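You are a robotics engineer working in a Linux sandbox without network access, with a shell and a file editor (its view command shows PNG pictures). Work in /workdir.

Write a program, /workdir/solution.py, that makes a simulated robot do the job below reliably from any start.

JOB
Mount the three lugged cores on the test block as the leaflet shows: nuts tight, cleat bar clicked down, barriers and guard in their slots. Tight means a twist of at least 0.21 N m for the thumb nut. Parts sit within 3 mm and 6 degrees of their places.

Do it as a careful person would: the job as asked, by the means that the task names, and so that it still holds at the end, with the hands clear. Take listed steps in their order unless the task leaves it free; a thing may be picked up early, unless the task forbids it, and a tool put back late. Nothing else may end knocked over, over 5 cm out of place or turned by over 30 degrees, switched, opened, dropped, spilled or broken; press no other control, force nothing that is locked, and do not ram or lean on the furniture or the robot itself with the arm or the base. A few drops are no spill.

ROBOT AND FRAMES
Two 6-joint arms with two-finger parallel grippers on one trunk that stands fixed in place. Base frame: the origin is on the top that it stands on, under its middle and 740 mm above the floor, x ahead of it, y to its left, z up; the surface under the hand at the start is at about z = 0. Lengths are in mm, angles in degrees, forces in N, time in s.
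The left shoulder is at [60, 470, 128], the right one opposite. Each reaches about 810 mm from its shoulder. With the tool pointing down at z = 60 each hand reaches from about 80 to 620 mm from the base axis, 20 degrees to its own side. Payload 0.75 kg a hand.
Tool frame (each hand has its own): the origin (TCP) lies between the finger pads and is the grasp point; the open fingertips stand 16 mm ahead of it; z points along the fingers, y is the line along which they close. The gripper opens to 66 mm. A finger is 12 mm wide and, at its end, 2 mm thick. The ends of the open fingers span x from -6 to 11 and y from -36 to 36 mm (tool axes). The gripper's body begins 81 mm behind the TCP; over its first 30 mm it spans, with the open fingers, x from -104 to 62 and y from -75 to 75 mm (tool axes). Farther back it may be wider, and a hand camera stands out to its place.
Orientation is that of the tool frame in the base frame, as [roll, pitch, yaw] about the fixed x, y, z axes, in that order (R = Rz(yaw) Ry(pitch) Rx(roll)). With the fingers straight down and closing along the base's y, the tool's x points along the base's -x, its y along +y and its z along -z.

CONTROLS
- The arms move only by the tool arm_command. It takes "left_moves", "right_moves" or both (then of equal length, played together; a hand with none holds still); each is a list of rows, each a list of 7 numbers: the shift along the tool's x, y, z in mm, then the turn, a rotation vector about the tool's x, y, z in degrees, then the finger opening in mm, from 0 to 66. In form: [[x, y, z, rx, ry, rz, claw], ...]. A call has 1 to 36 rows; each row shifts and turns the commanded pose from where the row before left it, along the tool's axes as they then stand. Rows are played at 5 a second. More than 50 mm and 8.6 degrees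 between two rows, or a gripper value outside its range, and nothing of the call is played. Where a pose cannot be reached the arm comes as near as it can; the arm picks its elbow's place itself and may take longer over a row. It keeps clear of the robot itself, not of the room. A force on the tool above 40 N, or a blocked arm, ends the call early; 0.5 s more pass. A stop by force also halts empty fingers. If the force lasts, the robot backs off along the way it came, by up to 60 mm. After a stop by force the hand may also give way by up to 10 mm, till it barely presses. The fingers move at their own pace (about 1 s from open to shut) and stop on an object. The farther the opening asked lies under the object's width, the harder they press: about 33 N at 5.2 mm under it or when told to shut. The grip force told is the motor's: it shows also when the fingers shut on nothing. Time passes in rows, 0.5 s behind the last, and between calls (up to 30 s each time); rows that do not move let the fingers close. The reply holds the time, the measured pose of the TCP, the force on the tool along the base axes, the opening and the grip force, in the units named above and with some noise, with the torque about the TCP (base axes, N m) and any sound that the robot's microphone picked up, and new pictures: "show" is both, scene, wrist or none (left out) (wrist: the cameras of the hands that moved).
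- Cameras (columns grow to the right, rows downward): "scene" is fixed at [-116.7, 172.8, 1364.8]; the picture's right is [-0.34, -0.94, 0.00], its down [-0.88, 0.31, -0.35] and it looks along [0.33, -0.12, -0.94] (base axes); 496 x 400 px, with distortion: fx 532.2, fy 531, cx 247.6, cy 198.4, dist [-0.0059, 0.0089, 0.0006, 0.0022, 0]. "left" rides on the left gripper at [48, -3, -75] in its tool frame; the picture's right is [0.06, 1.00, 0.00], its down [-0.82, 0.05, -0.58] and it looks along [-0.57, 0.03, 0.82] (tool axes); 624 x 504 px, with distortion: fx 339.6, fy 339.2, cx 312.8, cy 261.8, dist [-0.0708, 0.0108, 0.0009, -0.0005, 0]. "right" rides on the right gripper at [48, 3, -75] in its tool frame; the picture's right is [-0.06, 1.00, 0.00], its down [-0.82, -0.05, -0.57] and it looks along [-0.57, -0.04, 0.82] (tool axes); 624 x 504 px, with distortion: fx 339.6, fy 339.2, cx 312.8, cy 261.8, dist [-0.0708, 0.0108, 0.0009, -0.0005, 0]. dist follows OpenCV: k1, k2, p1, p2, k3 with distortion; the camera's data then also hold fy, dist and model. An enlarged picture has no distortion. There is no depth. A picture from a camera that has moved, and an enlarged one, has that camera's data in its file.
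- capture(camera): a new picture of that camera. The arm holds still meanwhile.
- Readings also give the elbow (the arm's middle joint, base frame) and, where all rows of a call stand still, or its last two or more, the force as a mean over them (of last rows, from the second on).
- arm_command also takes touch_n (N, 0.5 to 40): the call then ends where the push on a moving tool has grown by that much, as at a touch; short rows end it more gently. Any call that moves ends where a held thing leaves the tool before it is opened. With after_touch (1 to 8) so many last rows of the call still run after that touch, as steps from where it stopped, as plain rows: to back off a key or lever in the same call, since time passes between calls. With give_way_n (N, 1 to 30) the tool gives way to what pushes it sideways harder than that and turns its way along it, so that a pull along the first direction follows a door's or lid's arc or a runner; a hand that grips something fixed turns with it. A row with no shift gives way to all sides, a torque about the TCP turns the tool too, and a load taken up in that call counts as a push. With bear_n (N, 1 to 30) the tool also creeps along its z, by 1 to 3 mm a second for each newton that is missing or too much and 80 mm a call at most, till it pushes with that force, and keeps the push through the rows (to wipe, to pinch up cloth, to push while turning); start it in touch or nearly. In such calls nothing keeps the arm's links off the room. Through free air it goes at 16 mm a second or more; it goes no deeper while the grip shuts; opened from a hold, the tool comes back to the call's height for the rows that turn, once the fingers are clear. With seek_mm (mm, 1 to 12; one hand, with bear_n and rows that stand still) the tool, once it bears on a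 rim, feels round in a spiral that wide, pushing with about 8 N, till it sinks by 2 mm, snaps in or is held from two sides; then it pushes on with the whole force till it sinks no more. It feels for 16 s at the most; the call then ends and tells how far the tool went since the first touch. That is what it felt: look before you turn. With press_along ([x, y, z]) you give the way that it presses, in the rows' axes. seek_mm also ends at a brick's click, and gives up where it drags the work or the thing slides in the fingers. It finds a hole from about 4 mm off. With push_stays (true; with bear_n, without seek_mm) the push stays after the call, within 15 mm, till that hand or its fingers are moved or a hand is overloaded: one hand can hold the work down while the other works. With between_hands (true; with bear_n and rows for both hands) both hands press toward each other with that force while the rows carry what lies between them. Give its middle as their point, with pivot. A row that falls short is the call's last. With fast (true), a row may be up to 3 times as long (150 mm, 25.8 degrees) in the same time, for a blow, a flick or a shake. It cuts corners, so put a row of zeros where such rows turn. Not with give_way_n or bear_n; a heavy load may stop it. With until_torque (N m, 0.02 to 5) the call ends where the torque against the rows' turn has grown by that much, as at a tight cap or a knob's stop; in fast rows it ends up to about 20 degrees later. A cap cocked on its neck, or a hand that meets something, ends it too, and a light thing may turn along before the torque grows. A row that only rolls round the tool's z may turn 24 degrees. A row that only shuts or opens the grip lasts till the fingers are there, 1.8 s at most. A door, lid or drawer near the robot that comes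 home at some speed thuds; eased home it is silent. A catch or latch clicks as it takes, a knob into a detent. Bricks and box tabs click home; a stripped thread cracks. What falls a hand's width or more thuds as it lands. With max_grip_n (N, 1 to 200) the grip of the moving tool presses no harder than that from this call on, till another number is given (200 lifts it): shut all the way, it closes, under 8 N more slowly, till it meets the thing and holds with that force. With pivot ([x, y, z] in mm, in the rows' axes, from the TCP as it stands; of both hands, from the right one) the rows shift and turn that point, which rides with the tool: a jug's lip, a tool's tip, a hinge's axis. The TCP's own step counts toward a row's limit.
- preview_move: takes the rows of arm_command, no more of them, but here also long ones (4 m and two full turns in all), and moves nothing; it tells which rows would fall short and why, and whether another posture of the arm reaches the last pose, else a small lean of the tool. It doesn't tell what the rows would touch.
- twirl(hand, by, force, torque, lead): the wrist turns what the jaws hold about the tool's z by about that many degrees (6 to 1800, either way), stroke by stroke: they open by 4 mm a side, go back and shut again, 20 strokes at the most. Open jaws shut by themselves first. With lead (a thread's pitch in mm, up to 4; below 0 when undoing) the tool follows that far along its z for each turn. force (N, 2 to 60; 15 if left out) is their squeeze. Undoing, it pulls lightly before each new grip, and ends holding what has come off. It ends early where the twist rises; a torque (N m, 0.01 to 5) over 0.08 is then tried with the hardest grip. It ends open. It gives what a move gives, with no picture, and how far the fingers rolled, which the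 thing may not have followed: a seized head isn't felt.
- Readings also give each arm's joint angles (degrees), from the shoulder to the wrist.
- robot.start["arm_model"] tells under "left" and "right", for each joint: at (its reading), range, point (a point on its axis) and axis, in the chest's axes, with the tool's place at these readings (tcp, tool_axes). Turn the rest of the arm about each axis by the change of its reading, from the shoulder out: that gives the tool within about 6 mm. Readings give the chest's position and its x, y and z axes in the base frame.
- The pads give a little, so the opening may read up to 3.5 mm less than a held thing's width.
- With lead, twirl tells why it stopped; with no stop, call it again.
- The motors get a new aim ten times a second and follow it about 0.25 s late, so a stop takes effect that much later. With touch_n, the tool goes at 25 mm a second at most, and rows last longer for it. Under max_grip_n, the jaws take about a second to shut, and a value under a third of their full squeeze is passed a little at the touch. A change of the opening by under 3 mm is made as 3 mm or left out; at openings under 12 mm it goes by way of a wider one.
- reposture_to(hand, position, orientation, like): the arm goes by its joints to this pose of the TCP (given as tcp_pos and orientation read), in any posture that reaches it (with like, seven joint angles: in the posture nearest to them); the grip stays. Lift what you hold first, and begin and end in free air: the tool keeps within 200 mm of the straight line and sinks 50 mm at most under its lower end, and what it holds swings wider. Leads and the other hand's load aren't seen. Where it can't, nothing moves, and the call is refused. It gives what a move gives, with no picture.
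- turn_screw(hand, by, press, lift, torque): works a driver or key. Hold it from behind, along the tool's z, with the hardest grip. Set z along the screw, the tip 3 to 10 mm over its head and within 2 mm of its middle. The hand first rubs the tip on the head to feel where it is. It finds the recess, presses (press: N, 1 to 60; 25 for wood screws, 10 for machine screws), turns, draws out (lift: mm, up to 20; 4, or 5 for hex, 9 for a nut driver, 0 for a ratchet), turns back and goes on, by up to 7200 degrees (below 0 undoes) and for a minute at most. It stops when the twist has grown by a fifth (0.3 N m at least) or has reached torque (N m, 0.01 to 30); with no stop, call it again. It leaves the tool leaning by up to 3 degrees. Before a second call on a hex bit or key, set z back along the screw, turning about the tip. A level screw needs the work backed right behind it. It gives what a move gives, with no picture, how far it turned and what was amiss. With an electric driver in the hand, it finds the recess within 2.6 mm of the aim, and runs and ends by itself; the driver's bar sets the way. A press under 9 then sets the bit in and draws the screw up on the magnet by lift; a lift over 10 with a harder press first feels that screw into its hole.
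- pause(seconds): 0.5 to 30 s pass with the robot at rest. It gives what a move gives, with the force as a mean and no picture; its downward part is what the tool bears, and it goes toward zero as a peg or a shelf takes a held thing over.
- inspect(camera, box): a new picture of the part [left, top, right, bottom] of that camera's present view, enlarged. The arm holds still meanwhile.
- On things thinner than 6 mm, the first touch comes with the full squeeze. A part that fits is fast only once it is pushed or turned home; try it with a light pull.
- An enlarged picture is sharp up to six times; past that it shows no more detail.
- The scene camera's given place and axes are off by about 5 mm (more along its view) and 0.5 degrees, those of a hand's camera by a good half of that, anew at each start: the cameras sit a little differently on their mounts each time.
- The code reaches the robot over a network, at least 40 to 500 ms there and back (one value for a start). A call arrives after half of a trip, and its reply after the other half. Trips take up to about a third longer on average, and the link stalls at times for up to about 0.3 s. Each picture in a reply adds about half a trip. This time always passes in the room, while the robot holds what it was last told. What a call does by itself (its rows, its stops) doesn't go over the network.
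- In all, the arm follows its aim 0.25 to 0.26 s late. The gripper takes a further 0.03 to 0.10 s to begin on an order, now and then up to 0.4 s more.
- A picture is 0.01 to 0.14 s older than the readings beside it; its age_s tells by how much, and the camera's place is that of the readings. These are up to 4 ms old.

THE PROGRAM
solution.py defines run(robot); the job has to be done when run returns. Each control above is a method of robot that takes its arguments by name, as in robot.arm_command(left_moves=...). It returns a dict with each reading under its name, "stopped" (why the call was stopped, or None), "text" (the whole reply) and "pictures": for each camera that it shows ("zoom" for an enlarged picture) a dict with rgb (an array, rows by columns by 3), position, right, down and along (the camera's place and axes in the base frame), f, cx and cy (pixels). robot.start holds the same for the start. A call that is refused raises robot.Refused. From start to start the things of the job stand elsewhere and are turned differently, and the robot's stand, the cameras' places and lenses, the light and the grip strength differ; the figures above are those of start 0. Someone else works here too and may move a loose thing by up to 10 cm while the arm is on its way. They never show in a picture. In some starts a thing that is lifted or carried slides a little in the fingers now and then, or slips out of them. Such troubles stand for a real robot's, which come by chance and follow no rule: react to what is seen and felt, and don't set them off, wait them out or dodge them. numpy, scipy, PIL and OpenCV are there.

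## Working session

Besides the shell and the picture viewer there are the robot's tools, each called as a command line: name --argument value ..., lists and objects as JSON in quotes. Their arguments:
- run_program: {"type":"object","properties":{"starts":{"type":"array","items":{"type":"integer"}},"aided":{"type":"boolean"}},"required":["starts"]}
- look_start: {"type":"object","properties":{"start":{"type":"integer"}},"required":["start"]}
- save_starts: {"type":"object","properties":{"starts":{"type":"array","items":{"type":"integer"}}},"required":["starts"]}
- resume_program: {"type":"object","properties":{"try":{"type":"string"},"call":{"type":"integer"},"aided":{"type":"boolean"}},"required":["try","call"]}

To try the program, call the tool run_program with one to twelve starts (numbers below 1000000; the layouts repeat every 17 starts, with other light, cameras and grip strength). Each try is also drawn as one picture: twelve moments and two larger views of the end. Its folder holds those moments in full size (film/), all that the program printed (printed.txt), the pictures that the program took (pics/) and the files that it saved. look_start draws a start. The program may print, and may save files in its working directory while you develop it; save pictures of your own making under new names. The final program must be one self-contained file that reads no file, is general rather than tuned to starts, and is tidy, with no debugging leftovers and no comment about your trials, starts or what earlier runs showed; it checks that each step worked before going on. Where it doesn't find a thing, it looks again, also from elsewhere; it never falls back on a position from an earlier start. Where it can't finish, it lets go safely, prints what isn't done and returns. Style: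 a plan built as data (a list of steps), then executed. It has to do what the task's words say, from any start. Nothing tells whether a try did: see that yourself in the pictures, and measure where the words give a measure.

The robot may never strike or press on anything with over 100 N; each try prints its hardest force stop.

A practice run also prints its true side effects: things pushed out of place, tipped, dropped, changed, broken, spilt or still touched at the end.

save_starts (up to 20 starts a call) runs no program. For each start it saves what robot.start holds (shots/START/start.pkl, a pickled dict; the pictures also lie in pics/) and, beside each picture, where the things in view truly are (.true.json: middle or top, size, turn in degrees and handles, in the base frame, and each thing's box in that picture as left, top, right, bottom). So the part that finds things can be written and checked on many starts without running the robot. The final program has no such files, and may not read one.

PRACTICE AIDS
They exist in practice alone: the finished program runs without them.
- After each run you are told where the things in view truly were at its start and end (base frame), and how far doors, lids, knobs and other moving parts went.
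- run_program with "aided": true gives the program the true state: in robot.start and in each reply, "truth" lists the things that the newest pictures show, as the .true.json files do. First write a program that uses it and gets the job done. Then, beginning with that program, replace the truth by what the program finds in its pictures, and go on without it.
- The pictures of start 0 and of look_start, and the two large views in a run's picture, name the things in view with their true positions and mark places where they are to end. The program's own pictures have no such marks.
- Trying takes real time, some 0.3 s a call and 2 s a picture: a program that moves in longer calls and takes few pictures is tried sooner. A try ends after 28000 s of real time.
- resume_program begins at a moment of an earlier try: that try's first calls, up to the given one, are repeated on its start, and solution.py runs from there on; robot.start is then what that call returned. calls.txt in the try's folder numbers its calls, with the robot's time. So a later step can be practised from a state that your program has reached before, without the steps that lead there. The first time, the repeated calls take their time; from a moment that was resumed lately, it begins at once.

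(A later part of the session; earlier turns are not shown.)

```bash
cd /workdir; cat src/c_shapes.py src/d_hand.py
```

```text
# --------------------------------------------------------------------------------------- things

STEP_TO = {"red": (2, -1, -1), "yellow": (1, 0.8, -1.8), "blue": (-1, -0.4, 1.4),
           "brass": (1, 0.2, -1.55), "green": (-1, 1, 0), "wood": (0.4, -1, -0.6)}
PHASES = {"red": -75.0, "yellow": 0.0, "blue": 75.0}
STUD_Y, STUD_TOP, SEAT_Z = 45.0, 46.0, 32.0
SADDLE_Y, SADDLE_TOP, PIN_X, PIN_TOP = -60.0, 50.0, 37.5, 61.5
INNER_SLOT, OUTER_SLOT, SLOT_FLOOR, SLOT_TOP = 37.5, 112.5, 12.0, 26.0
LUG_HOLE, LUG_THICKNESS, HOLDER_SLOT = 63.0, 4.0, 30.0


def block_shape():
    """The test block: x along the row of studs, y toward the studs, z up from the table."""
    shape = Shape(1)
    shape.rectangle((0, 0, 9.7), (130, 94.95), (24, 18), DARK)
    shape.fill((-130, -95, 0), (130, 95, 9))
    for (paint, x), step in zip(PHASES.items(), ((120, 15, 17), (130, 120, 0), (-20, 20, 92))):
        shape.rectangle((x, -22, 12.55), (14.15, 14.15), (7, 7), step)
        shape.ring((x, STUD_Y, 31.7), 11.8, 24, (1, 0.5, -1.5))
        shape.ring((x, STUD_Y, 45.5), 2.85, 10, BRIGHT)
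        shape.fill((x - 3.5, STUD_Y - 3.5, 0), (x + 3.5, STUD_Y + 3.5, 44))
        shape.fill((x - 11, STUD_Y - 11, 0), (x + 11, STUD_Y + 11, 29))
        shape.paint(paint, 0.12, (x - 7, x + 7), (-28, -16), 12)
        shape.paint("yellow", 0.05, (x - 6, x + 6), (STUD_Y,), SEAT_Z)
    for side in (-1, 1):
        for x in (side * INNER_SLOT, side * OUTER_SLOT):
            shape.rectangle((x, STUD_Y, SLOT_TOP), (6.3, 39.2), (2, 14), BRIGHT)
            shape.rectangle((x, STUD_Y, SLOT_TOP), (4.1, 37.15), (2, 14), DARK)
            shape.fill((x - 6, STUD_Y - 39, 0), (x + 6, STUD_Y + 39, SLOT_TOP - 1))
        shape.ring((side * PIN_X, SADDLE_Y, 61.2), 2.5, 12, BRIGHT)
        shape.fill((side * PIN_X - 3, SADDLE_Y - 3, 0), (side * PIN_X + 3, SADDLE_Y + 3, 60))
        for x, half, count in ((side * 37.5, 25.4, 12), (side * 94.9, 7.8, 4)):
            shape.rectangle((x, SADDLE_Y, 50.35), (half, 9.1), (count, 4), BRIGHT)
            shape.fill((x - half, SADDLE_Y - 9, 0), (x + half, SADDLE_Y + 9, SADDLE_TOP - 1))
    shape.paint("dark", 0.3, (-120, -50, 50, 120), (-88, -25, -3), 12)
    shape.paint("dark", 0.19, (-95, -56, -19, 19, 56, 95), (88,), 12)
    shape.paint("dark", -0.25, (-141, 141), (-70, 0, 70), 12)
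    shape.paint("dark", -0.25, (-100, 0, 100), (-106, 106), 12)
    return shape


def core_shape(paint):
    """A core: y toward the lug, z up from its underside."""
    shape, step = Shape(2.5), STEP_TO[paint]
    shape.tube((0, -75, 9), (0, 10.5, 9), 8.85, 24, step)
    shape.ring((0, -75, 9), 8.3, 24, step, -Y, (0, 90), outline=True)
    shape.ring((0, 10.5, 9), 8.3, 24, step, Y, (0, 90), outline=True)
    shape.ring((0, 10.5, 9), 8.3, 24, step, Y, (0, 90))
    shape.rectangle((0, 60.2, 3.5), (10.6, 14.3), (6, 8), EITHER)
    shape.ring((0, LUG_HOLE, 3.5), 5.0, 16, DARK)
    shape.fill((-6, -74, 3), (6, 40, 15))
    shape.fill((-10, 46, 0), (10, 74, 2.5))
    shape.paint(paint, 0.85, (-3, 3), np.linspace(-69, 5, 5), 12)
    shape.paint(paint, -0.6, (-15, 15), (-65, -32, 0), 12)
    shape.paint(paint, -0.6, (0,), (-83, -90, 19, 28), 12)
    shape.paint("white", 0.15, (-7, 7), (51, 70), 4)
    return shape


def nut_shape():
    shape, step = Shape(3), STEP_TO["brass"]
    shape.ring((0, 0, 18), 13.2, 40, step, Z, (0, 45), outline=True)
    shape.ring((0, 0, 16.8), 14.4, 40, step, Z, (45, 90), outline=True)
    shape.ring((0, 0, 6.4), 14.4, 40, step, -Z, (0, 90), outline=True)
    shape.tube((0, 0, 6.4), (0, 0, 16.8), 14.4, 5, step)
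    shape.ring((0, 0, 17.8), 4.9, 16, DARK)
    shape.fill((-10, -10, 0), (10, 10, 16))
    for angle in np.radians(np.arange(0, 360, 45)):
        shape.paint("yellow", 1 / 8, (10 * np.cos(angle),), (10 * np.sin(angle),), 16)
        shape.paint("yellow", -2 / 8, (23 * np.cos(angle),), (23 * np.sin(angle),), 12)
    return shape


def bar_shape():
    """The cleat bar: x along it."""
    shape = Shape(1)
    shape.slab((-104.7, -11, 0.5), (104.7, 11, 11), (40, 4, 0), DARK)
    shape.rectangle((0, 0, 24), (20, 6), (10, 3), BRIGHT)
    shape.fill((-21, -7, 5), (21, 7, 22))
    for side in (-1, 1):
        shape.ring((side * PIN_X, 0, 11), 5.5, 16, DARK)
        shape.line((-104, side * 11, 11), (104, side * 11, 11), 40, side * Y, BRIGHT, (Z, side * Y))
    shape.paint("black", 1, np.linspace(-98, 98, 8), (-5, 5), 8)
    shape.paint("black", -0.8, np.linspace(-90, 90, 5), (-20, 20), 8)
    shape.paint("black", -0.5, (-114, 114), (0,), 8)
    return shape


def barrier_shape():
    """A barrier: x across it, z up from its foot."""
    shape = Shape(0.5)
    shape.slab((-1.9, -34.8, 0), (1.9, 34.8, 59.8), (1, 16, 14), STEP_TO["green"], 0.4)
    shape.rectangle((0, 0, 60), (1.35, 34.4), (0, 8), BRIGHT)
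    for z in (58, 45, 30):
        shape.paint("green", 1 / 3, (0,), np.linspace(-30, 30, 5), z)
    return shape


def guard_shape():
    """The guard: x from leg to leg, z up from its feet."""
    shape = Shape(2)
    shape.slab((-25, -8, 70), (25, 8, 94), (16, 10, 8), DARK, 3)
    for side in (-1, 1):
        shape.rectangle((0, side * 31, 70.2), (112, 3), (20, 0), STEP_TO["yellow"])
        shape.fill((side * OUTER_SLOT - 2, -35, 0), (side * OUTER_SLOT + 2, 35, 66))
    shape.fill((-114, -35, 66), (114, 35, 68))
    shape.paint("yellow", 0.7, np.linspace(-106, 106, 6), (-31, 31), 70)
    shape.paint("yellow", -0.5, np.linspace(-90, 90, 3), (-43, -19, 19, 43), 70)
    shape.paint("yellow", -0.2, (-120, 120), (-31, 31), 70)
    shape.paint("black", 0.3, (-18, 0, 18), (-3, 3), 85)
    shape.paint("black", -0.2, (-42, 42), (0,), 85)
    return shape


def fallen_core_shape(paint):
    shape = core_shape(paint)
    shape.rectangle((0, 60.2, 0.3), (10.6, 14.3), (6, 8), EITHER, -Z)
    shape.ring((0, LUG_HOLE, 0.3), 5.0, 16, DARK, -Z)
    return shape


def fallen_nut_shape():
    shape = nut_shape()
    shape.ring((0, 0, 0), 8.6, 30, EITHER, -Z, (0, 90), outline=True)
    shape.tube((0, 0, 0.5), (0, 0, 6), 8.9, 2, EITHER)
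    shape.ring((0, 0, 0.5), 4.4, 16, DARK, -Z)
    shape.boxes = np.array([[(-x * radius, -y * radius, low), (x * radius, y * radius, high)]
                            for x, y in ((0.7, 0.7), (0.92, 0.38), (0.38, 0.92))
                            for radius, low, high in ((14.2, 6.6, 17), (8.4, 0.8, 7))])
    return shape


def fallen_bar_shape():
    shape = bar_shape()
    shape.slab((-22, -8, 11), (22, 8, 24), (10, 3, 3), DARK, 2)
    for side in (-1, 1):
        shape.ring((side * PIN_X, 0, 0.5), 5.5, 16, EITHER, -Z)
    return shape


def fallen_barrier_shape():
    shape = Shape(0.5)
    shape.slab((-1.9, -34.8, 0.2), (1.9, 34.8, 59.8), (0, 16, 14), STEP_TO["green"], 0.4)
    for z in (5, 30, 55):
        shape.paint("green", 1 / 3, (0,), (-29, 0, 29), z)
    return shape


def fallen_guard_shape():
    shape = guard_shape()
    shape.slab((-114.5, -35, 66), (114.5, 35, 70), (24, 0, 0), EITHER, 0.3)
    for side in (-1, 1):
        shape.slab((side * OUTER_SLOT - 2, -35, 0), (side * OUTER_SLOT + 2, 35, 66), (0, 10, 10), EITHER, 0.3)
    return shape


def holder_shape():
    """The barriers' holder: its slots lie across x."""
    shape = Shape(1)
    shape.slab((-60, -45, 0), (60, 45, 12), (24, 18, 0), STEP_TO["wood"], 0.5)
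    for x in (-HOLDER_SLOT, HOLDER_SLOT):
        shape.rectangle((x, 0, SLOT_TOP), (4.1, 37.15), (2, 10), DARK)
        shape.fill((x - 6, -39, 0), (x + 6, 39, SLOT_TOP - 1))
    shape.paint("wood or green", 0.9, (-52, -8, 8, 52), (-37, -12, 12, 37), 12)
    shape.paint("green", 0.2, (-HOLDER_SLOT, HOLDER_SLOT), (-28, -10, 10, 28), 66)
    shape.paint("wood", -0.6, (-69, 69), (-30, 0, 30), 12)
    shape.paint("wood", -0.6, (-45, 0, 45), (-54, 54), 12)
    return shape


def leaflet_shape():
    """The leaflet on its stand: x along it, its face looking toward -y."""
    shape = Shape()
    for share in (0.02, 0.2, 0.47, 0.8, 0.97):
        y, z = -96 + 150 * share, round(265 * share)
        shape.paint("white", 0.2, np.linspace(-204, 204, 9), (y,), z)
        shape.paint("white", -0.15, (-222, 222), (y,), z)
    shape.paint("white", -0.4, np.linspace(-180, 180, 5), (-108,), 0)
    shape.paint("white", -0.2, np.linspace(-180, 180, 5), (62,), 278)
    for z in range(0, 265, 38):
        shape.fill((-210, -96 + 150 * z / 265, z), (210, 96, z + 38))
    return shape


FINGER_TIP = 16.0


def finger_corners(opening, side):
    """Along a finger's outline in its camera: the outer edge, the tip and the inner edge."""
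    corners = np.array([(14.4, 16.15, -14), (8.8, 1.65, 16), (8.8, 0, 16), (-1.1, 0, 16), (-20.85, 5.4, -39)])
    return (corners + (0, opening / 2, 0)) * (1, side, 1)


def fingers_shape(opening):
    shape = Shape()
    for side in (-1, 1):
        outer, back, front, rear, inner = finger_corners(opening, side)
        shape.line(outer, back, 16, X, DARK, (-Z, -Z))
        shape.line(back, front, 2, X, DARK, (-Z, -Z))
        shape.line(front, rear, 8, -side * Y, DARK, (-Z, -Z))
        shape.line(rear, inner, 24, -side * Y, DARK, (X, X))
    return shape


# ---------------------------------------------------------------------------------------- hands

DOWN = turn(1, 180)
OPEN, LIFT = 66.0, 55.0
SAG = np.array([0, 0.15, 0.14, 0.8, 0.8, 0])
RUN_UP = np.array([0.9, 0, 1.7])
LINK_BOXES = ([[(-50, -50, -60), (50, 50, 35)]],
              [[(-30, -45, -20), (30, 45, 300)], [(-30, -55, 265), (100, 55, 340)]],
              [[(-25, -45, 0), (25, 45, 200)]],
              [[(-25, -50, -100), (25, 50, 25)]],
              [[(-30, -50, 0), (60, 50, 75)]])


class Trouble(Exception):
    """Something that keeps a step from going on as planned, and how often it is worth putting up with."""

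    def __init__(self, text, patience=6):
        super().__init__(text)
        self.patience = patience


def slack_at(joints):
    """By how many degrees friction lets each joint trail its aim."""
    return np.array([0.3, 0.15 + 0.075 * abs(arm_loads(joints)[1]), 0.48, 0.1, 0.08, 0.28])


@cache
def gripper_boxes(opening):
    """Boxes round the gripper's rail, its cameras and slices of the tapering fingers."""
    boxes = [[(-27, -77, -104), (27, 77, -71)], [(-112, -27, -142), (-58, 27, -90)],
             [(-60, -23, -142), (22, 23, -84)], [(22, -11, -98), (65, 11, -70)]]
    for low, high in itertools.pairwise((0, 5, 11, 22, 34, 48, 88)):
        for side in (-1, 1):
            ys = sorted(side * (opening / 2 + y) for y in (0.09 * low, min(2 + 0.48 * high, 31)))
            boxes.append([(max(-2 - 0.36 * high, -29), ys[0], FINGER_TIP - high),
                          (min(9 + 0.3 * high, 30), ys[1], FINGER_TIP - low)])
    return np.array(boxes, float)


class Hand:
    """One arm with its gripper and camera. Poses and joint angles here are the calibrated ones."""

    def __init__(self, robot, side):
        self.robot, self.side = robot, side
        self.sign = 1 if side == "left" else -1
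        self.shoulder = np.array([60.0, 470.0 * self.sign, 128.0])
        self.offsets, self.drag = np.zeros(6), np.zeros(6)
        self.opening, self.held, self.table = OPEN, None, None
        self.read(robot.start)
        self.eye = inverse(self.tool) @ Picture(robot.start["pictures"][side]).pose
        self.table = self.picture(robot.start["pictures"][side]).table_colour()

    def read(self, reply):
        """Takes a reply's readings; the TCP's pose refines the coarsely rounded joint angles."""
        angles = np.array(reply[f"{self.side}_joint angles"], float)[[0, 1, 3, 4, 5, 6]]
        angles[[0, 3, 5]] *= -self.sign
        frames = arm_frames(self.shoulder, angles)
        tool = frames[-1]
        turned = Rotation.from_euler("xyz", reply[f"{self.side}_orientation"], degrees=True)
        error = np.r_[reply[f"{self.side}_tcp_pos"] - tool[:3, 3],
                      (turned * Rotation.from_matrix(tool[:3, :3].T)).as_rotvec(degrees=True)]
        slope, weights = arm_jacobian(frames, tool[:3, 3]), sureness(0.12, 0.05)
        self.readings = angles + np.linalg.solve(slope.T @ weights @ slope + np.eye(6) / 0.04 ** 2,
                                                 slope.T @ weights @ error)
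        self.width = reply[f"{self.side}_grip_width"]
        self.reply = reply

    @property
    def joints(self):
        return self.readings + self.offsets

    @property
    def tool(self):
        return self.pose_at(self.joints)

    @property
    def twist(self):
        """The torque, in N m, that the last joint works against as it rolls forward."""
        return -np.dot(self.reply[f"{self.side}_torque"], self.tool[:3, 2])

    def pose_at(self, joints):
        return arm_frames(self.shoulder, joints)[-1]

    def joints_for(self, pose):
        """Joint angles for a pose of the tool, or None where it is out of reach."""
        joints = arm_joints(self.shoulder, pose)
        return joints if joints is not None and self.leeway(joints) >= 0 else None

    def leeway(self, joints):
        readings = (joints - self.offsets) * (self.sign, 1, 1, 1, 1, 1)
        return min((readings - JOINT_RANGE[0]).min(), (JOINT_RANGE[1] - readings).min())

    def bodies(self, joints, opening):
        """The arm's boxes, as pairs of a pose and the boxes that ride on it."""
        return list(zip(arm_frames(self.shoulder, joints), map(np.array, (*LINK_BOXES, gripper_boxes(round(opening))))))

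    @property
    def corners(self):
        """The corners of each of the arm's boxes, where they are now."""
        return np.vstack([apply(pose, corners_of(boxes)) for pose, boxes in self.bodies(self.joints, self.width)])

    # Moving

    def play(self, rows, **options):
        rows = [[*map(float, row), float(self.opening)] for row in rows]
        width = self.width
        reply = self.robot.arm_command(**{f"{self.side}_moves": rows}, show="none", **options)
        self.read(reply)
        if self.held and self.opening == 0 and (self.width < 1.2 or self.width < width - 6):
            part, self.held, self.drag = self.held[0], None, np.zeros(6)
            raise Trouble(f"the {part.kind.name} slipped out of the fingers")
        return reply

    def aim_for(self, readings, drag):
        """The pose to ask for: past the sag, and past the slack on the side that each joint drags on."""
        return self.pose_at(readings - SAG * arm_loads(readings) + drag * slack_at(readings))

    def follow(self, path, regrip=False, **options):
        """Runs through a list of joint angles, the fingers moving first if asked; tells if it got there."""
        while len(path):
            before, there, drag, rows = self.readings, self.readings, self.drag, [np.zeros(6)] * regrip
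            aim = self.aim_for(there, drag)
            while len(path) and len(rows) < 33:
                step, path = path[0] - self.offsets - there, path[1:]
                moves = (abs(step) > 0.07) | (step * drag > 0)
                there, drag = there + step * moves, np.where(moves, np.sign(step), drag)
                last, aim = aim, self.aim_for(there, drag)
                rows += split_row(inverse(last) @ aim)
            reply = self.play(rows + [np.zeros(6)], **options)
            if reply["stopped"] or "out of reach" in reply["text"]:
                self.drag = np.zeros(6)
                return False
            slack = slack_at(there)
            self.drag = np.where(abs(self.readings - before) > 2 * slack, drag,
                                 np.clip(drag + (there - self.readings) / slack, -1, 1))
        return True

    def line_to(self, pose, step):
        """Joint angles along the straight line to a pose, in steps of so many mm."""
        start, twist = self.tool, between(self.tool, pose)
        count = int(max(np.linalg.norm(twist[:3]), 4 * np.linalg.norm(twist[3:])) / step) + 1
        path = [arm_joints(self.shoulder, start @ to_pose(twist * k / count)) for k in range(1, count + 1)]
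        if any(joints is None or self.leeway(joints) < -4 for joints in path):
            raise Trouble(f"the {self.side} arm can't reach that far")
        return path

    def glide(self, pose, step=8.0, **options):
        return self.follow(self.line_to(pose, step), **options)

    def slide(self, way, run_up=False):
        """Shifts the TCP by a vector without turning the aim, since the robot turns an aim only roughly."""
        before, frames = self.readings, arm_frames(self.shoulder, self.joints)
        slope, slack = wrist_jacobian(self.joints), slack_at(before)[:3]
        shoulder = arm_jacobian(frames, frames[-1][:3, 3])[:3, 1]
        stuck = np.clip(np.linalg.solve(slope - np.outer(shoulder, Y), way)[1],
                        -slack[1] * (1 + self.drag[1]), slack[1] * (1 - self.drag[1]))
        step, count = np.linalg.solve(slope, way + stuck * shoulder), int(np.linalg.norm(way) / 3) + 1
        steps = [step - RUN_UP, NONE, RUN_UP / 2, RUN_UP / 2] if run_up else [step / count] * count
        to_row = self.aim_for(before, self.drag)[:3, :3].T @ wrist_jacobian(before)
        free = not self.play([np.r_[to_row @ step, NONE] for step in (*steps, NONE)])["stopped"]
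        lag = step + run_up * RUN_UP - (self.readings - before)[:3]
        self.drag = free * np.r_[np.clip(self.drag[:3] + lag / slack, -1, 1), self.drag[3:]]
        return free

    def settle(self, pose, point=NONE, within=0.5, degrees=1.0):
        """Brings a point of the tool to its place, each time by the same run-up, so that friction acts alike."""
        slides = None
        for ease in np.linspace(1, 3, 21):
            error = apply(pose, point) - apply(self.tool, point)
            turned = self.tool[:3, :3] @ between(self.tool, pose)[3:] / ease
            if slides is None or np.linalg.norm(turned[:2]) > min(2 * degrees, 1.5) or abs(turned[2]) > degrees:
                goal, back = self.line_to(pose, np.inf)[-1], np.array([0.3, 0.2, 0.6, 0, -0.8, 0.3])
                free, slides = self.follow([goal - back, goal - back, goal - back / 2, goal]), 0
            elif slides and np.linalg.norm(error[:2]) < within * ease and abs(error[2]) < 1.2 * np.sqrt(ease):
                return
            else:
                free, slides = self.slide(0.6 * error, run_up=True), slides + 1
            if not free:
                break
        raise Trouble(f"the {self.side} arm can't get there")

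    def rise(self, mm, step=6.0, **options):
        return self.glide(shift(z=mm) @ self.tool, step, **options)

    def back_off(self, most=LIFT):
        """Goes straight up, by less where the arm doesn't reach that high."""
        for mm in np.arange(most, 0, -5):
            if self.joints_for(shift(z=mm) @ self.tool) is not None:
                return self.rise(mm)

    def lower_to(self, z):
        """Goes straight down to a height, stopping short at first so as not to overshoot."""
        free = self.sink(self.tool[2, 3] - z - 1.5)
        short = self.tool[2, 3] - z
        return self.sink(min(short, 4)) if free and short > 0.5 else free

    def sink(self, mm):
        return self.slide(-mm * Z)

    def press(self, newtons, **options):
        """Bears straight down."""
        self.drag = np.zeros(6)
        return self.play(np.zeros((15, 6)), bear_n=newtons, press_along=[*map(float, -self.tool[2, :3])], **options)

    def grip(self, opening, **options):
        self.opening = opening
        self.play(np.zeros((3, 6)), **options)

    # Looking

    def look(self):
        return self.picture(self.robot.capture(camera=self.side)["pictures"][self.side])

    def picture(self, data):
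        """A picture of this hand's camera, with the fingers masked."""
        picture = Picture(data, self.table)
        picture.pose = self.tool @ self.eye
        for side in (-1, 1):
            outer, back, front, rear, inner = finger_corners(self.width - 1.2, side) + (0.3, 0, 0.3)
            outline = np.array([back + 1.3 * (outer - back), back, front, rear, rear + 1.4 * (inner - rear)])
            rays = apply(inverse(self.eye), outline)
            rays /= rays[:, 2:]
            rays = np.vstack([(1.5 * side, min(rays[0, 1], -0.1), 1), rays, (rays[-1, 0], 1.2, 1), (1.5 * side, 1.2, 1)])
            rays = np.vstack([np.linspace(a, b, 8) for a, b in itertools.pairwise(rays)])
            cv2.fillPoly(picture.hidden, [np.round(picture.project(100 * rays)).astype(np.int32)], 1)
        return picture


def split_row(move):
    """Rows within the robot's limits that add up to a move."""
    twist = to_twist(move)
    count = int(max(np.linalg.norm(twist[:3]) / 48, np.linalg.norm(twist[3:]) / 8.4)) + 1
    poses = [to_pose(twist * k / count) for k in range(count + 1)]
    return [between(a, b) for a, b in itertools.pairwise(poses)]
```

```bash
cd /workdir; cat src/e_parts.py src/f_ways.py src/g_calibration.py
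```

```text
# ---------------------------------------------------------------------------------------- parts

ROUGH = 5.0


@dataclass(eq=False)
class Grasp:
    """The tool's pose in a part's frame, the part's width there, and how awkward that hold is.

    One that costs ROUGH or more will do to move a part about, but not to fit it.
    """
    pose: np.ndarray
    width: float
    cost: float


def grasps_at(point, yaw, width, pitches, cost=0.0, rolls=(0,), depth=5.0, ahead=3.0):
    """Holds that pinch a point so deep inside the fingertips, with the tool leaning in various ways."""
    return [Grasp(level(*point, yaw) @ DOWN @ turn(0, roll) @ turn(1, pitch)
                  @ shift(-ahead, 0, depth - abs(roll) / 6 - FINGER_TIP), width, cost + abs(pitch) / 25 + ROUGH * bool(roll))
            for pitch in sorted({sign * pitch for pitch in pitches for sign in (-1, 1)}) for roll in rolls]


@dataclass
class Pinch:
    """Holds for a fallen part: the fingers close along a frame's y axis and come from any side."""
    frame: np.ndarray
    width: float
    cost: float = 0.0
    depth: float = 5.0
    aheads: tuple = (3.0,)
    pitches: tuple = tuple(np.arange(0, 360, 7.5))

    def grasps(self):
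        return [Grasp(self.frame @ turn(2, yaw) @ DOWN @ turn(1, pitch) @ shift(-ahead, 0, self.depth - FINGER_TIP),
                      self.width, self.cost) for yaw, pitch, ahead in grid((0, 180), self.pitches, self.aheads)]


@dataclass
class Fallen:
    """What it takes to set a part upright again: its edges as seen from any side, the holds that it
    offers, and the turns in which it may be let go on the way, the upright one first."""
    shape: Shape
    pinches: list
    turns: list

    @cached_property
    def grasps(self):
        body = solids([(np.eye(4), self.shape.boxes)])
        return [grasp for pinch in self.pinches for grasp in pinch.grasps()
                if clearance(solids([(grasp.pose, gripper_boxes(round(grasp.width) + 2))]), body) > 0]

    @cached_property
    def rests(self):
        """The part on the table in each of those turns, above the origin."""
        middle = self.shape.outer_box[0].mean(0)
        poses = [turned @ shift(*-middle) for turned in self.turns]
        return [shift(z=-self.shape.heights(pose)[0]) @ pose for pose in poses]


@dataclass(eq=False)
class Kind:
    """A sort of part.

    period: it looks the same after this turn. least_score, least_share: of a colour match that is
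    worth a closer look, and of its edges that this has to meet. entry: how far above its place it
    meets the block. lead: its point that has to go in first. yaw_play: how exactly it has to be
    turned for that. clear: how far above a grasp the fingertips are clear of it. lookalikes: poses
    relative to it that a picture may be taken for.
    """
    name: str
    shape: Shape
    grasps: list
    fallen: Fallen
    period: float
    least_score: float
    least_share: float
    count: int = 1
    entry: float = 0.0
    lead: tuple = (0, 0, 0)
    yaw_play: float = 1.0
    clear: float = 16.0
    lookalikes: list = field(default_factory=list)

    @property
    def middle(self):
        return self.shape.outer_box[0].mean(0)

    @property
    def yaws(self):
        return np.arange(0, self.period, 6 if self.period > 90 else 90)

    def edges_at(self, pose):
        return self.shape if tilt_of(pose) < 15 else self.fallen.shape

    def accepts(self, fit):
        return fit.share > self.least_share and fit.met > 25

    def turns(self, pose):
        return [pose @ turn(2, yaw) for yaw in np.arange(0, 360, self.period)]

    def nearest_turn(self, pose, like):
        """The same placing of the part, described by the frame that is nearest to another."""
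        yaw = yaw_of(inverse(pose) @ like)
        return pose @ turn(2, yaw if self is NUT else yaw - wrap(yaw, self.period))


@dataclass(eq=False)
class Part:
    kind: Kind
    pose: np.ndarray = None
    mounted: bool = False
    doubtful: bool = False
    fallen: bool = False
    last_seen: np.ndarray = None
    failed_holds: list = field(default_factory=list)


LEANS = (0, 8, 14, 20, 27, 34, 40, 46, 52)
ALONG_X, ALONG_Z, TIP_CORNERS = turn(2, 90), turn(0, 90), (0.4, 3.8, 7.3)
CORE_GRASPS = [grasp for y, yaw, cost in ((-2, 90, 0), (-2, -90, 2.5), (-32, 90, ROUGH), (-32, -90, ROUGH))
               for grasp in grasps_at((0, y, 9), yaw, 18, LEANS, cost, rolls=(0, -12, 12))]
CORE_PINCHES = [Pinch(shift(0, y, 9) @ turn(1, roll) @ ALONG_X, 14 if y > 10 else 18, abs(y + 10) / 20, 2.5,
                      pitches=(0, -18, 18, -36, 36)) for y, roll in grid((-2, -32, -66, 31), np.arange(0, 360, 10))]
LUG_PINCHES = [Pinch(shift(0, LUG_HOLE, 2) @ ALONG_X, 21, 5, 3), Pinch(shift(0, LUG_HOLE, 2) @ ALONG_Z, 4, 5, 3)]
CORE_LOOKALIKES = [about((0, -32.25, 9), turn(2, yaw) @ turn(1, roll)) for yaw, roll in grid((0, 180), range(0, 360, 30))]
CORE_TURNS = [turn(1, roll) for roll in (0, 35, -35, 100, -100, 130, -130, 180)]
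CORES = {paint: Kind(f"{paint} core", core_shape(paint), CORE_GRASPS,
                     Fallen(fallen_core_shape(paint), CORE_PINCHES + LUG_PINCHES, CORE_TURNS),
                     360, 0.55, 0.75, entry=18, lead=(0, 40, 0), yaw_play=0.6, lookalikes=CORE_LOOKALIKES)
         for paint in PHASES}
NUT = Kind("thumb nut", nut_shape(), grasps_at((0, 0, 12), 0, 29, LEANS, ahead=1),
           Fallen(fallen_nut_shape(),
                  [Pinch(shift(z=12), 29, depth=4), Pinch(shift(z=9.5), 29, 0.3, 3),
                   Pinch(shift(z=2.5), 18, 4, 2, TIP_CORNERS), Pinch(shift(z=9) @ ALONG_Z, 18, 1.5, 2, pitches=(0,))],
                  [turn(0, roll) for roll in (0, 90, 180)]),
           15, 0.55, 0.75, count=3, entry=3, yaw_play=5, lookalikes=[about((0, 0, 12), turn(0, 180))])
BAR = Kind("cleat bar", bar_shape(),
           grasps_at((0, 0, 20), 0, 16, LEANS, depth=4) + grasps_at((0, 0, 20), 90, 44, LEANS, 2, depth=4),
           Fallen(fallen_bar_shape(),
                  [Pinch(shift(z=18.5) @ ALONG_X, 44, depth=4), Pinch(shift(z=20), 16, depth=4),
                   Pinch(shift(z=12) @ ALONG_Z, 24, 0.5, 3), Pinch(shift(z=5.5), 22, 0.5, 3),
                   Pinch(shift(60, 0, 5.5) @ ALONG_Z, 11, 2, 3), Pinch(shift(60, 0, 5.5), 22, 2, 3)],
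                  [turn(0, roll) for roll in (0, 45, 90, 140, 180)]),
           180, 0.6, 0.68, entry=12, yaw_play=0.6, clear=13,
           lookalikes=[about((0, 0, 5.5), turn(0, roll)) for roll in range(45, 360, 45)])
BARRIER = Kind("barrier", barrier_shape(), grasps_at((0, 0, 42), 90, 4, LEANS, depth=9),
               Fallen(fallen_barrier_shape(),
                      [Pinch(shift(z=30) @ ALONG_X, 4, depth=-12),
                       *(Pinch(shift(0, y, 30) @ ALONG_Z, 60, 1 + abs(y) / 20, 0.7, TIP_CORNERS) for y in (0, -24, 24))],
                      [np.eye(4), turn(0, 90), turn(1, 90)]),
               180, 0.3, 0.55, count=2, entry=14, clear=30, lookalikes=[about((0, 0, 30), turn(0, 90))])
GUARD = Kind("guard", guard_shape(), grasps_at((0, 0, 82), 0, 16, LEANS) + grasps_at((0, 0, 82), 90, 50, LEANS, 2),
             Fallen(fallen_guard_shape(),
                    [Pinch(shift(z=83) @ ALONG_X, 50), Pinch(shift(z=83), 16),
                     Pinch(shift(OUTER_SLOT, 0, 33) @ ALONG_X, 4, 3, -10)],
                    [turn(0, roll) for roll in (0, 90, 140, 180)]),
             180, 0.55, 0.75, entry=14, yaw_play=0.3, clear=20)
HOLDER = Kind("holder", holder_shape(), [], None, 180, 0.4, 0.55)
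KINDS = (GUARD, HOLDER, BARRIER, BAR, *CORES.values(), NUT)
BLOCK, LEAFLET = block_shape(), leaflet_shape()
BLOCK_PAINTS = np.array([box for x in PHASES.values() for box in ([(x - 15, -37, 12), (x + 15, -7, 13)],
                                                                  [(x - 13, STUD_Y - 13, 27), (x + 13, STUD_Y + 13, 33)])])

WORK_ROOM = np.array([[(-135, -100, 0), (135, 100, 120)]], float)
TABLE_LOW, TABLE_HIGH = (-80, -680), (680, 680)
STAND = np.array([[(-45, -45, 0), (45, 45, 80)], [(-175, -55, 640), (-55, 55, 770)]]
                 + [[(-38 - 0.3 * z, -22, z + 80), (22 - 0.3 * z, 22, z + 140)] for z in range(0, 560, 60)]
                 + [box for y in (-470, 470) for box in ([(-45, y - 105, 0), (165, y + 105, 25)],
                                                         [(-150, y - 55, 0), (130, y + 55, 75)])], float)


# ---------------------------------------------------------------------------------- finding ways

def solids(bodies):
    """Middles, axes and half sizes of all boxes of some bodies, each given as a pose and its boxes."""
    bodies = [(pose, boxes) for pose, boxes in bodies if len(boxes)]
    return (np.vstack([apply(pose, boxes.mean(1)) for pose, boxes in bodies]),
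            np.concatenate([np.broadcast_to(pose[:3, :3], (len(boxes), 3, 3)) for pose, boxes in bodies]),
            np.vstack([(boxes[:, 1] - boxes[:, 0]) / 2 for _, boxes in bodies]))


def clearance(first, second, enough=60.0):
    """The least distance between two sets of boxes, or a little less; below zero where they overlap."""
    (middles, axes, halves), (other_middles, other_axes, other_halves) = first, second
    apart = other_middles - middles[:, None]
    sizes = np.linalg.norm(halves, axis=1)[:, None] + np.linalg.norm(other_halves, axis=1)
    i, j = np.nonzero(np.linalg.norm(apart, axis=2) < sizes + enough)
    cosines = abs(axes[i].transpose(0, 2, 1) @ other_axes[j])
    gaps = np.stack([abs(apart[i, j, None] @ axes[i])[:, 0] - halves[i] - (cosines @ other_halves[j, :, None])[..., 0],
                     abs(apart[i, j, None] @ other_axes[j])[:, 0] - other_halves[j] - (halves[i, None] @ cosines)[:, 0]])
    return (np.linalg.norm(np.maximum(gaps, 0), axis=2) + np.minimum(gaps.max(2), 0)).max(0).min(initial=enough)


@cache
def gripper_corners(opening):
    fingers = [finger_corners(opening, side) for side in (-1, 1)]
    return np.vstack([*fingers, *corners_of(gripper_boxes(opening)[:4] + [[-3], [3]])])


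def height_over_table(tool, opening):
    """How far the gripper's lowest corner is above the table."""
    return apply(tool, gripper_corners(round(opening)))[:, 2].min()


def is_from_above(tool, opening):
    """Whether the fingers point down steeply enough, and at most graze the table."""
    return tool[2, 2] < -0.55 and height_over_table(tool, opening) > -1.2


def room_at(hand, joints, obstacles):
    """The clearance of the forearm, the gripper and what it holds, the table included."""
    bodies = hand.bodies(joints, hand.width)[2:]
    tool = bodies[-1][0]
    lowest = height_over_table(tool, hand.width)
    if hand.held:
        part, hold = hand.held
        bodies.append((tool @ hold, part.kind.shape.bulk))
        lowest = min(lowest, apply(tool @ hold, corners_of(part.kind.shape.bulk))[..., 2].min())
    return min(clearance(solids(bodies), obstacles), lowest)


def drawn_in(hand, joints, height, radius):
    """The same posture of the hand, raised to a height and drawn toward the shoulder as needed."""
    pose = hand.pose_at(joints)
    pose[2, 3] = max(pose[2, 3], height)
    outward = turn(2, joints[0])[:3, 0]
    first = max((pose[:3, 3] - hand.shoulder) @ outward - radius, 0)
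    for back in np.arange(first, first + 300, 20):
        found = hand.joints_for(shift(*-back * outward) @ pose)
        if found is not None:
            return found
    return joints


def find_way(hand, goal, obstacles):
    """Joint angles along the shortest clear way to a posture, spaced closely where room is tight."""
    levers, start, ways = np.array([9, 9, 7, 4, 4, 2.2]), hand.joints, []
    for height, radius in itertools.product((0, 110, 150, 190, 240, 300), (900, 450, 350, 270)):
        stops = [start, drawn_in(hand, start, height, radius), drawn_in(hand, goal, height, radius), goal]
        legs = [np.linspace(a, b, int(np.max(abs(b - a) * levers) / 9) + 2)[1:] for a, b in itertools.pairwise(stops)
                if not np.allclose(a, b)]
        ways.append(np.vstack(legs or [goal]))
    ends, best = [room_at(hand, joints, obstacles) for joints in (start, goal)], (-np.inf, None, None)
    for way in sorted(ways, key=len):
        steps = np.arange(len(way))
        need = np.minimum(np.minimum(ends[0] + 1.5 * steps, ends[1] + 1.5 * steps[::-1]) - 1, 28)
        rooms = []
        for joints, wanted in zip(way, need):
            rooms.append(room_at(hand, joints, obstacles))
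            if rooms[-1] - wanted <= best[0]:
                break
        else:
            best = (np.min(rooms - need), way, np.array(rooms))
            if best[0] >= 0:
                break
    _, way, rooms = best
    if rooms.min() < min(*ends, 4) - 2:
        raise Trouble(f"the {hand.side} arm has no clear way")
    speeds = np.minimum(np.clip(rooms / 14, 1, 4), 1 + np.minimum(np.arange(len(way)), np.arange(len(way))[::-1]) / 3)
    times = np.cumsum(1 / speeds)
    ticks = np.linspace(0, times[-1], int(times[-1]) + 1)[1:]
    return np.array([np.interp(ticks, times, angles) for angles in way.T]).T


@dataclass
class Reach:
    """A hand at a part's place: the part's pose, the tool's, and the opening that has room there."""
    cost: float
    place: np.ndarray = None
    tool: np.ndarray = None
    opening: float = OPEN


def rate_reach(hand, grasp, place, obstacles, lift):
    """How well a hand can come straight down to hold a part at a place, and go up again."""
    tool = place @ grasp.pose
    if not is_from_above(tool, grasp.width):
        return Reach(np.inf)
    postures = [hand.joints_for(shift(z=height) @ tool) for height in (0, lift)]
    if any(joints is None for joints in postures):
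        return Reach(np.inf)
    leeways = [min(hand.leeway(joints), (170 - abs(joints[5])) / 3) for joints in postures]
    strain = (2 * ramp(min(leeways), 7, 0) ** 2 + 2.5 * ramp(postures[0][2], 75, 25) ** 2 + abs(postures[0][5]) / 900
              + 4 * abs(tool[2, 1]))
    options = []
    for spare, cost in ((22, 0), (14, 0.15), (8, 0.5)):
        opening = min(grasp.width + spare, OPEN)
        arms = [hand.bodies(joints, opening) for joints in postures]
        room = min(min(clearance(solids(arm[2:]), obstacles), clearance(solids(arm[4:]), solids(arm[:2])) - 22)
                   for arm in arms)
        if room > 0 and is_from_above(tool, opening):
            cost += 2 * ramp(room, 14, 0) ** 2 + 2 * ramp(height_over_table(tool, opening), 1, -1.2)
            options.append(Reach(strain + cost, place, tool, opening))
        if room > 14 and options:
            break
    return min(options, key=lambda reach: reach.cost, default=Reach(np.inf))


def best_reach(hand, kind, grasp, place, obstacles, lift):
    return min((rate_reach(hand, grasp, turned, obstacles, lift) for turned in kind.turns(place)),
               key=lambda reach: reach.cost)


# ---------------------------------------------------------------------------------- calibration

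class Calibration:
    """The block's pose, joint offsets and camera mounts that explain all sightings so far."""

    def __init__(self, hands, block):
        self.hands, self.mounts = hands, [hand.eye for hand in hands]
        self.guess = np.r_[block[:2, 3], yaw_of(block), np.zeros(24)]
        self.spread = np.r_[25, 25, 3, np.tile([1.5, 2, 2, 3, 3, 3, 2.5, 2.5, 2.5, 0.3, 0.3, 0.3], 2)]
        self.values, self.sightings, self.block = self.guess, [], block

    def add(self, hand, picture, fit, of_block=True):
        """Takes in a fit of the block, or of the hand's own fingers."""
        scatter = np.linalg.inv(fit.information + sureness(50, 20)) + np.linalg.inv(sureness(0.25, 0.08))
        self.sightings.append((self.hands.index(hand), hand.readings if of_block else None,
                               inverse(picture.pose) @ fit.pose, np.linalg.cholesky(np.linalg.inv(scatter)).T))

    def unpack(self, values):
        arms = values[3:].reshape(2, 2, 6)
        eyes = [mount @ to_pose(twist) for mount, twist in zip(self.mounts, arms[:, 1])]
        return level(*values[:2], 0, values[2]), arms[:, 0], eyes

    def misfits(self, values):
        block, offsets, eyes = self.unpack(values)
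        errors = [(values - self.guess) / self.spread]
        for i, readings, seen, weights in self.sightings:
            thing = np.eye(4) if readings is None else inverse(self.hands[i].pose_at(readings + offsets[i])) @ block
            errors.append(weights @ between(eyes[i] @ seen, thing))
        return np.concatenate(errors)

    def solve(self):
        self.values = least_squares(self.misfits, self.values, loss="soft_l1", f_scale=2.5,
                                    x_scale=self.spread, max_nfev=25).x
        self.block, offsets, eyes = self.unpack(self.values)
        for hand, offset, eye in zip(self.hands, offsets, eyes):
            hand.offsets, hand.eye = offset, eye
```

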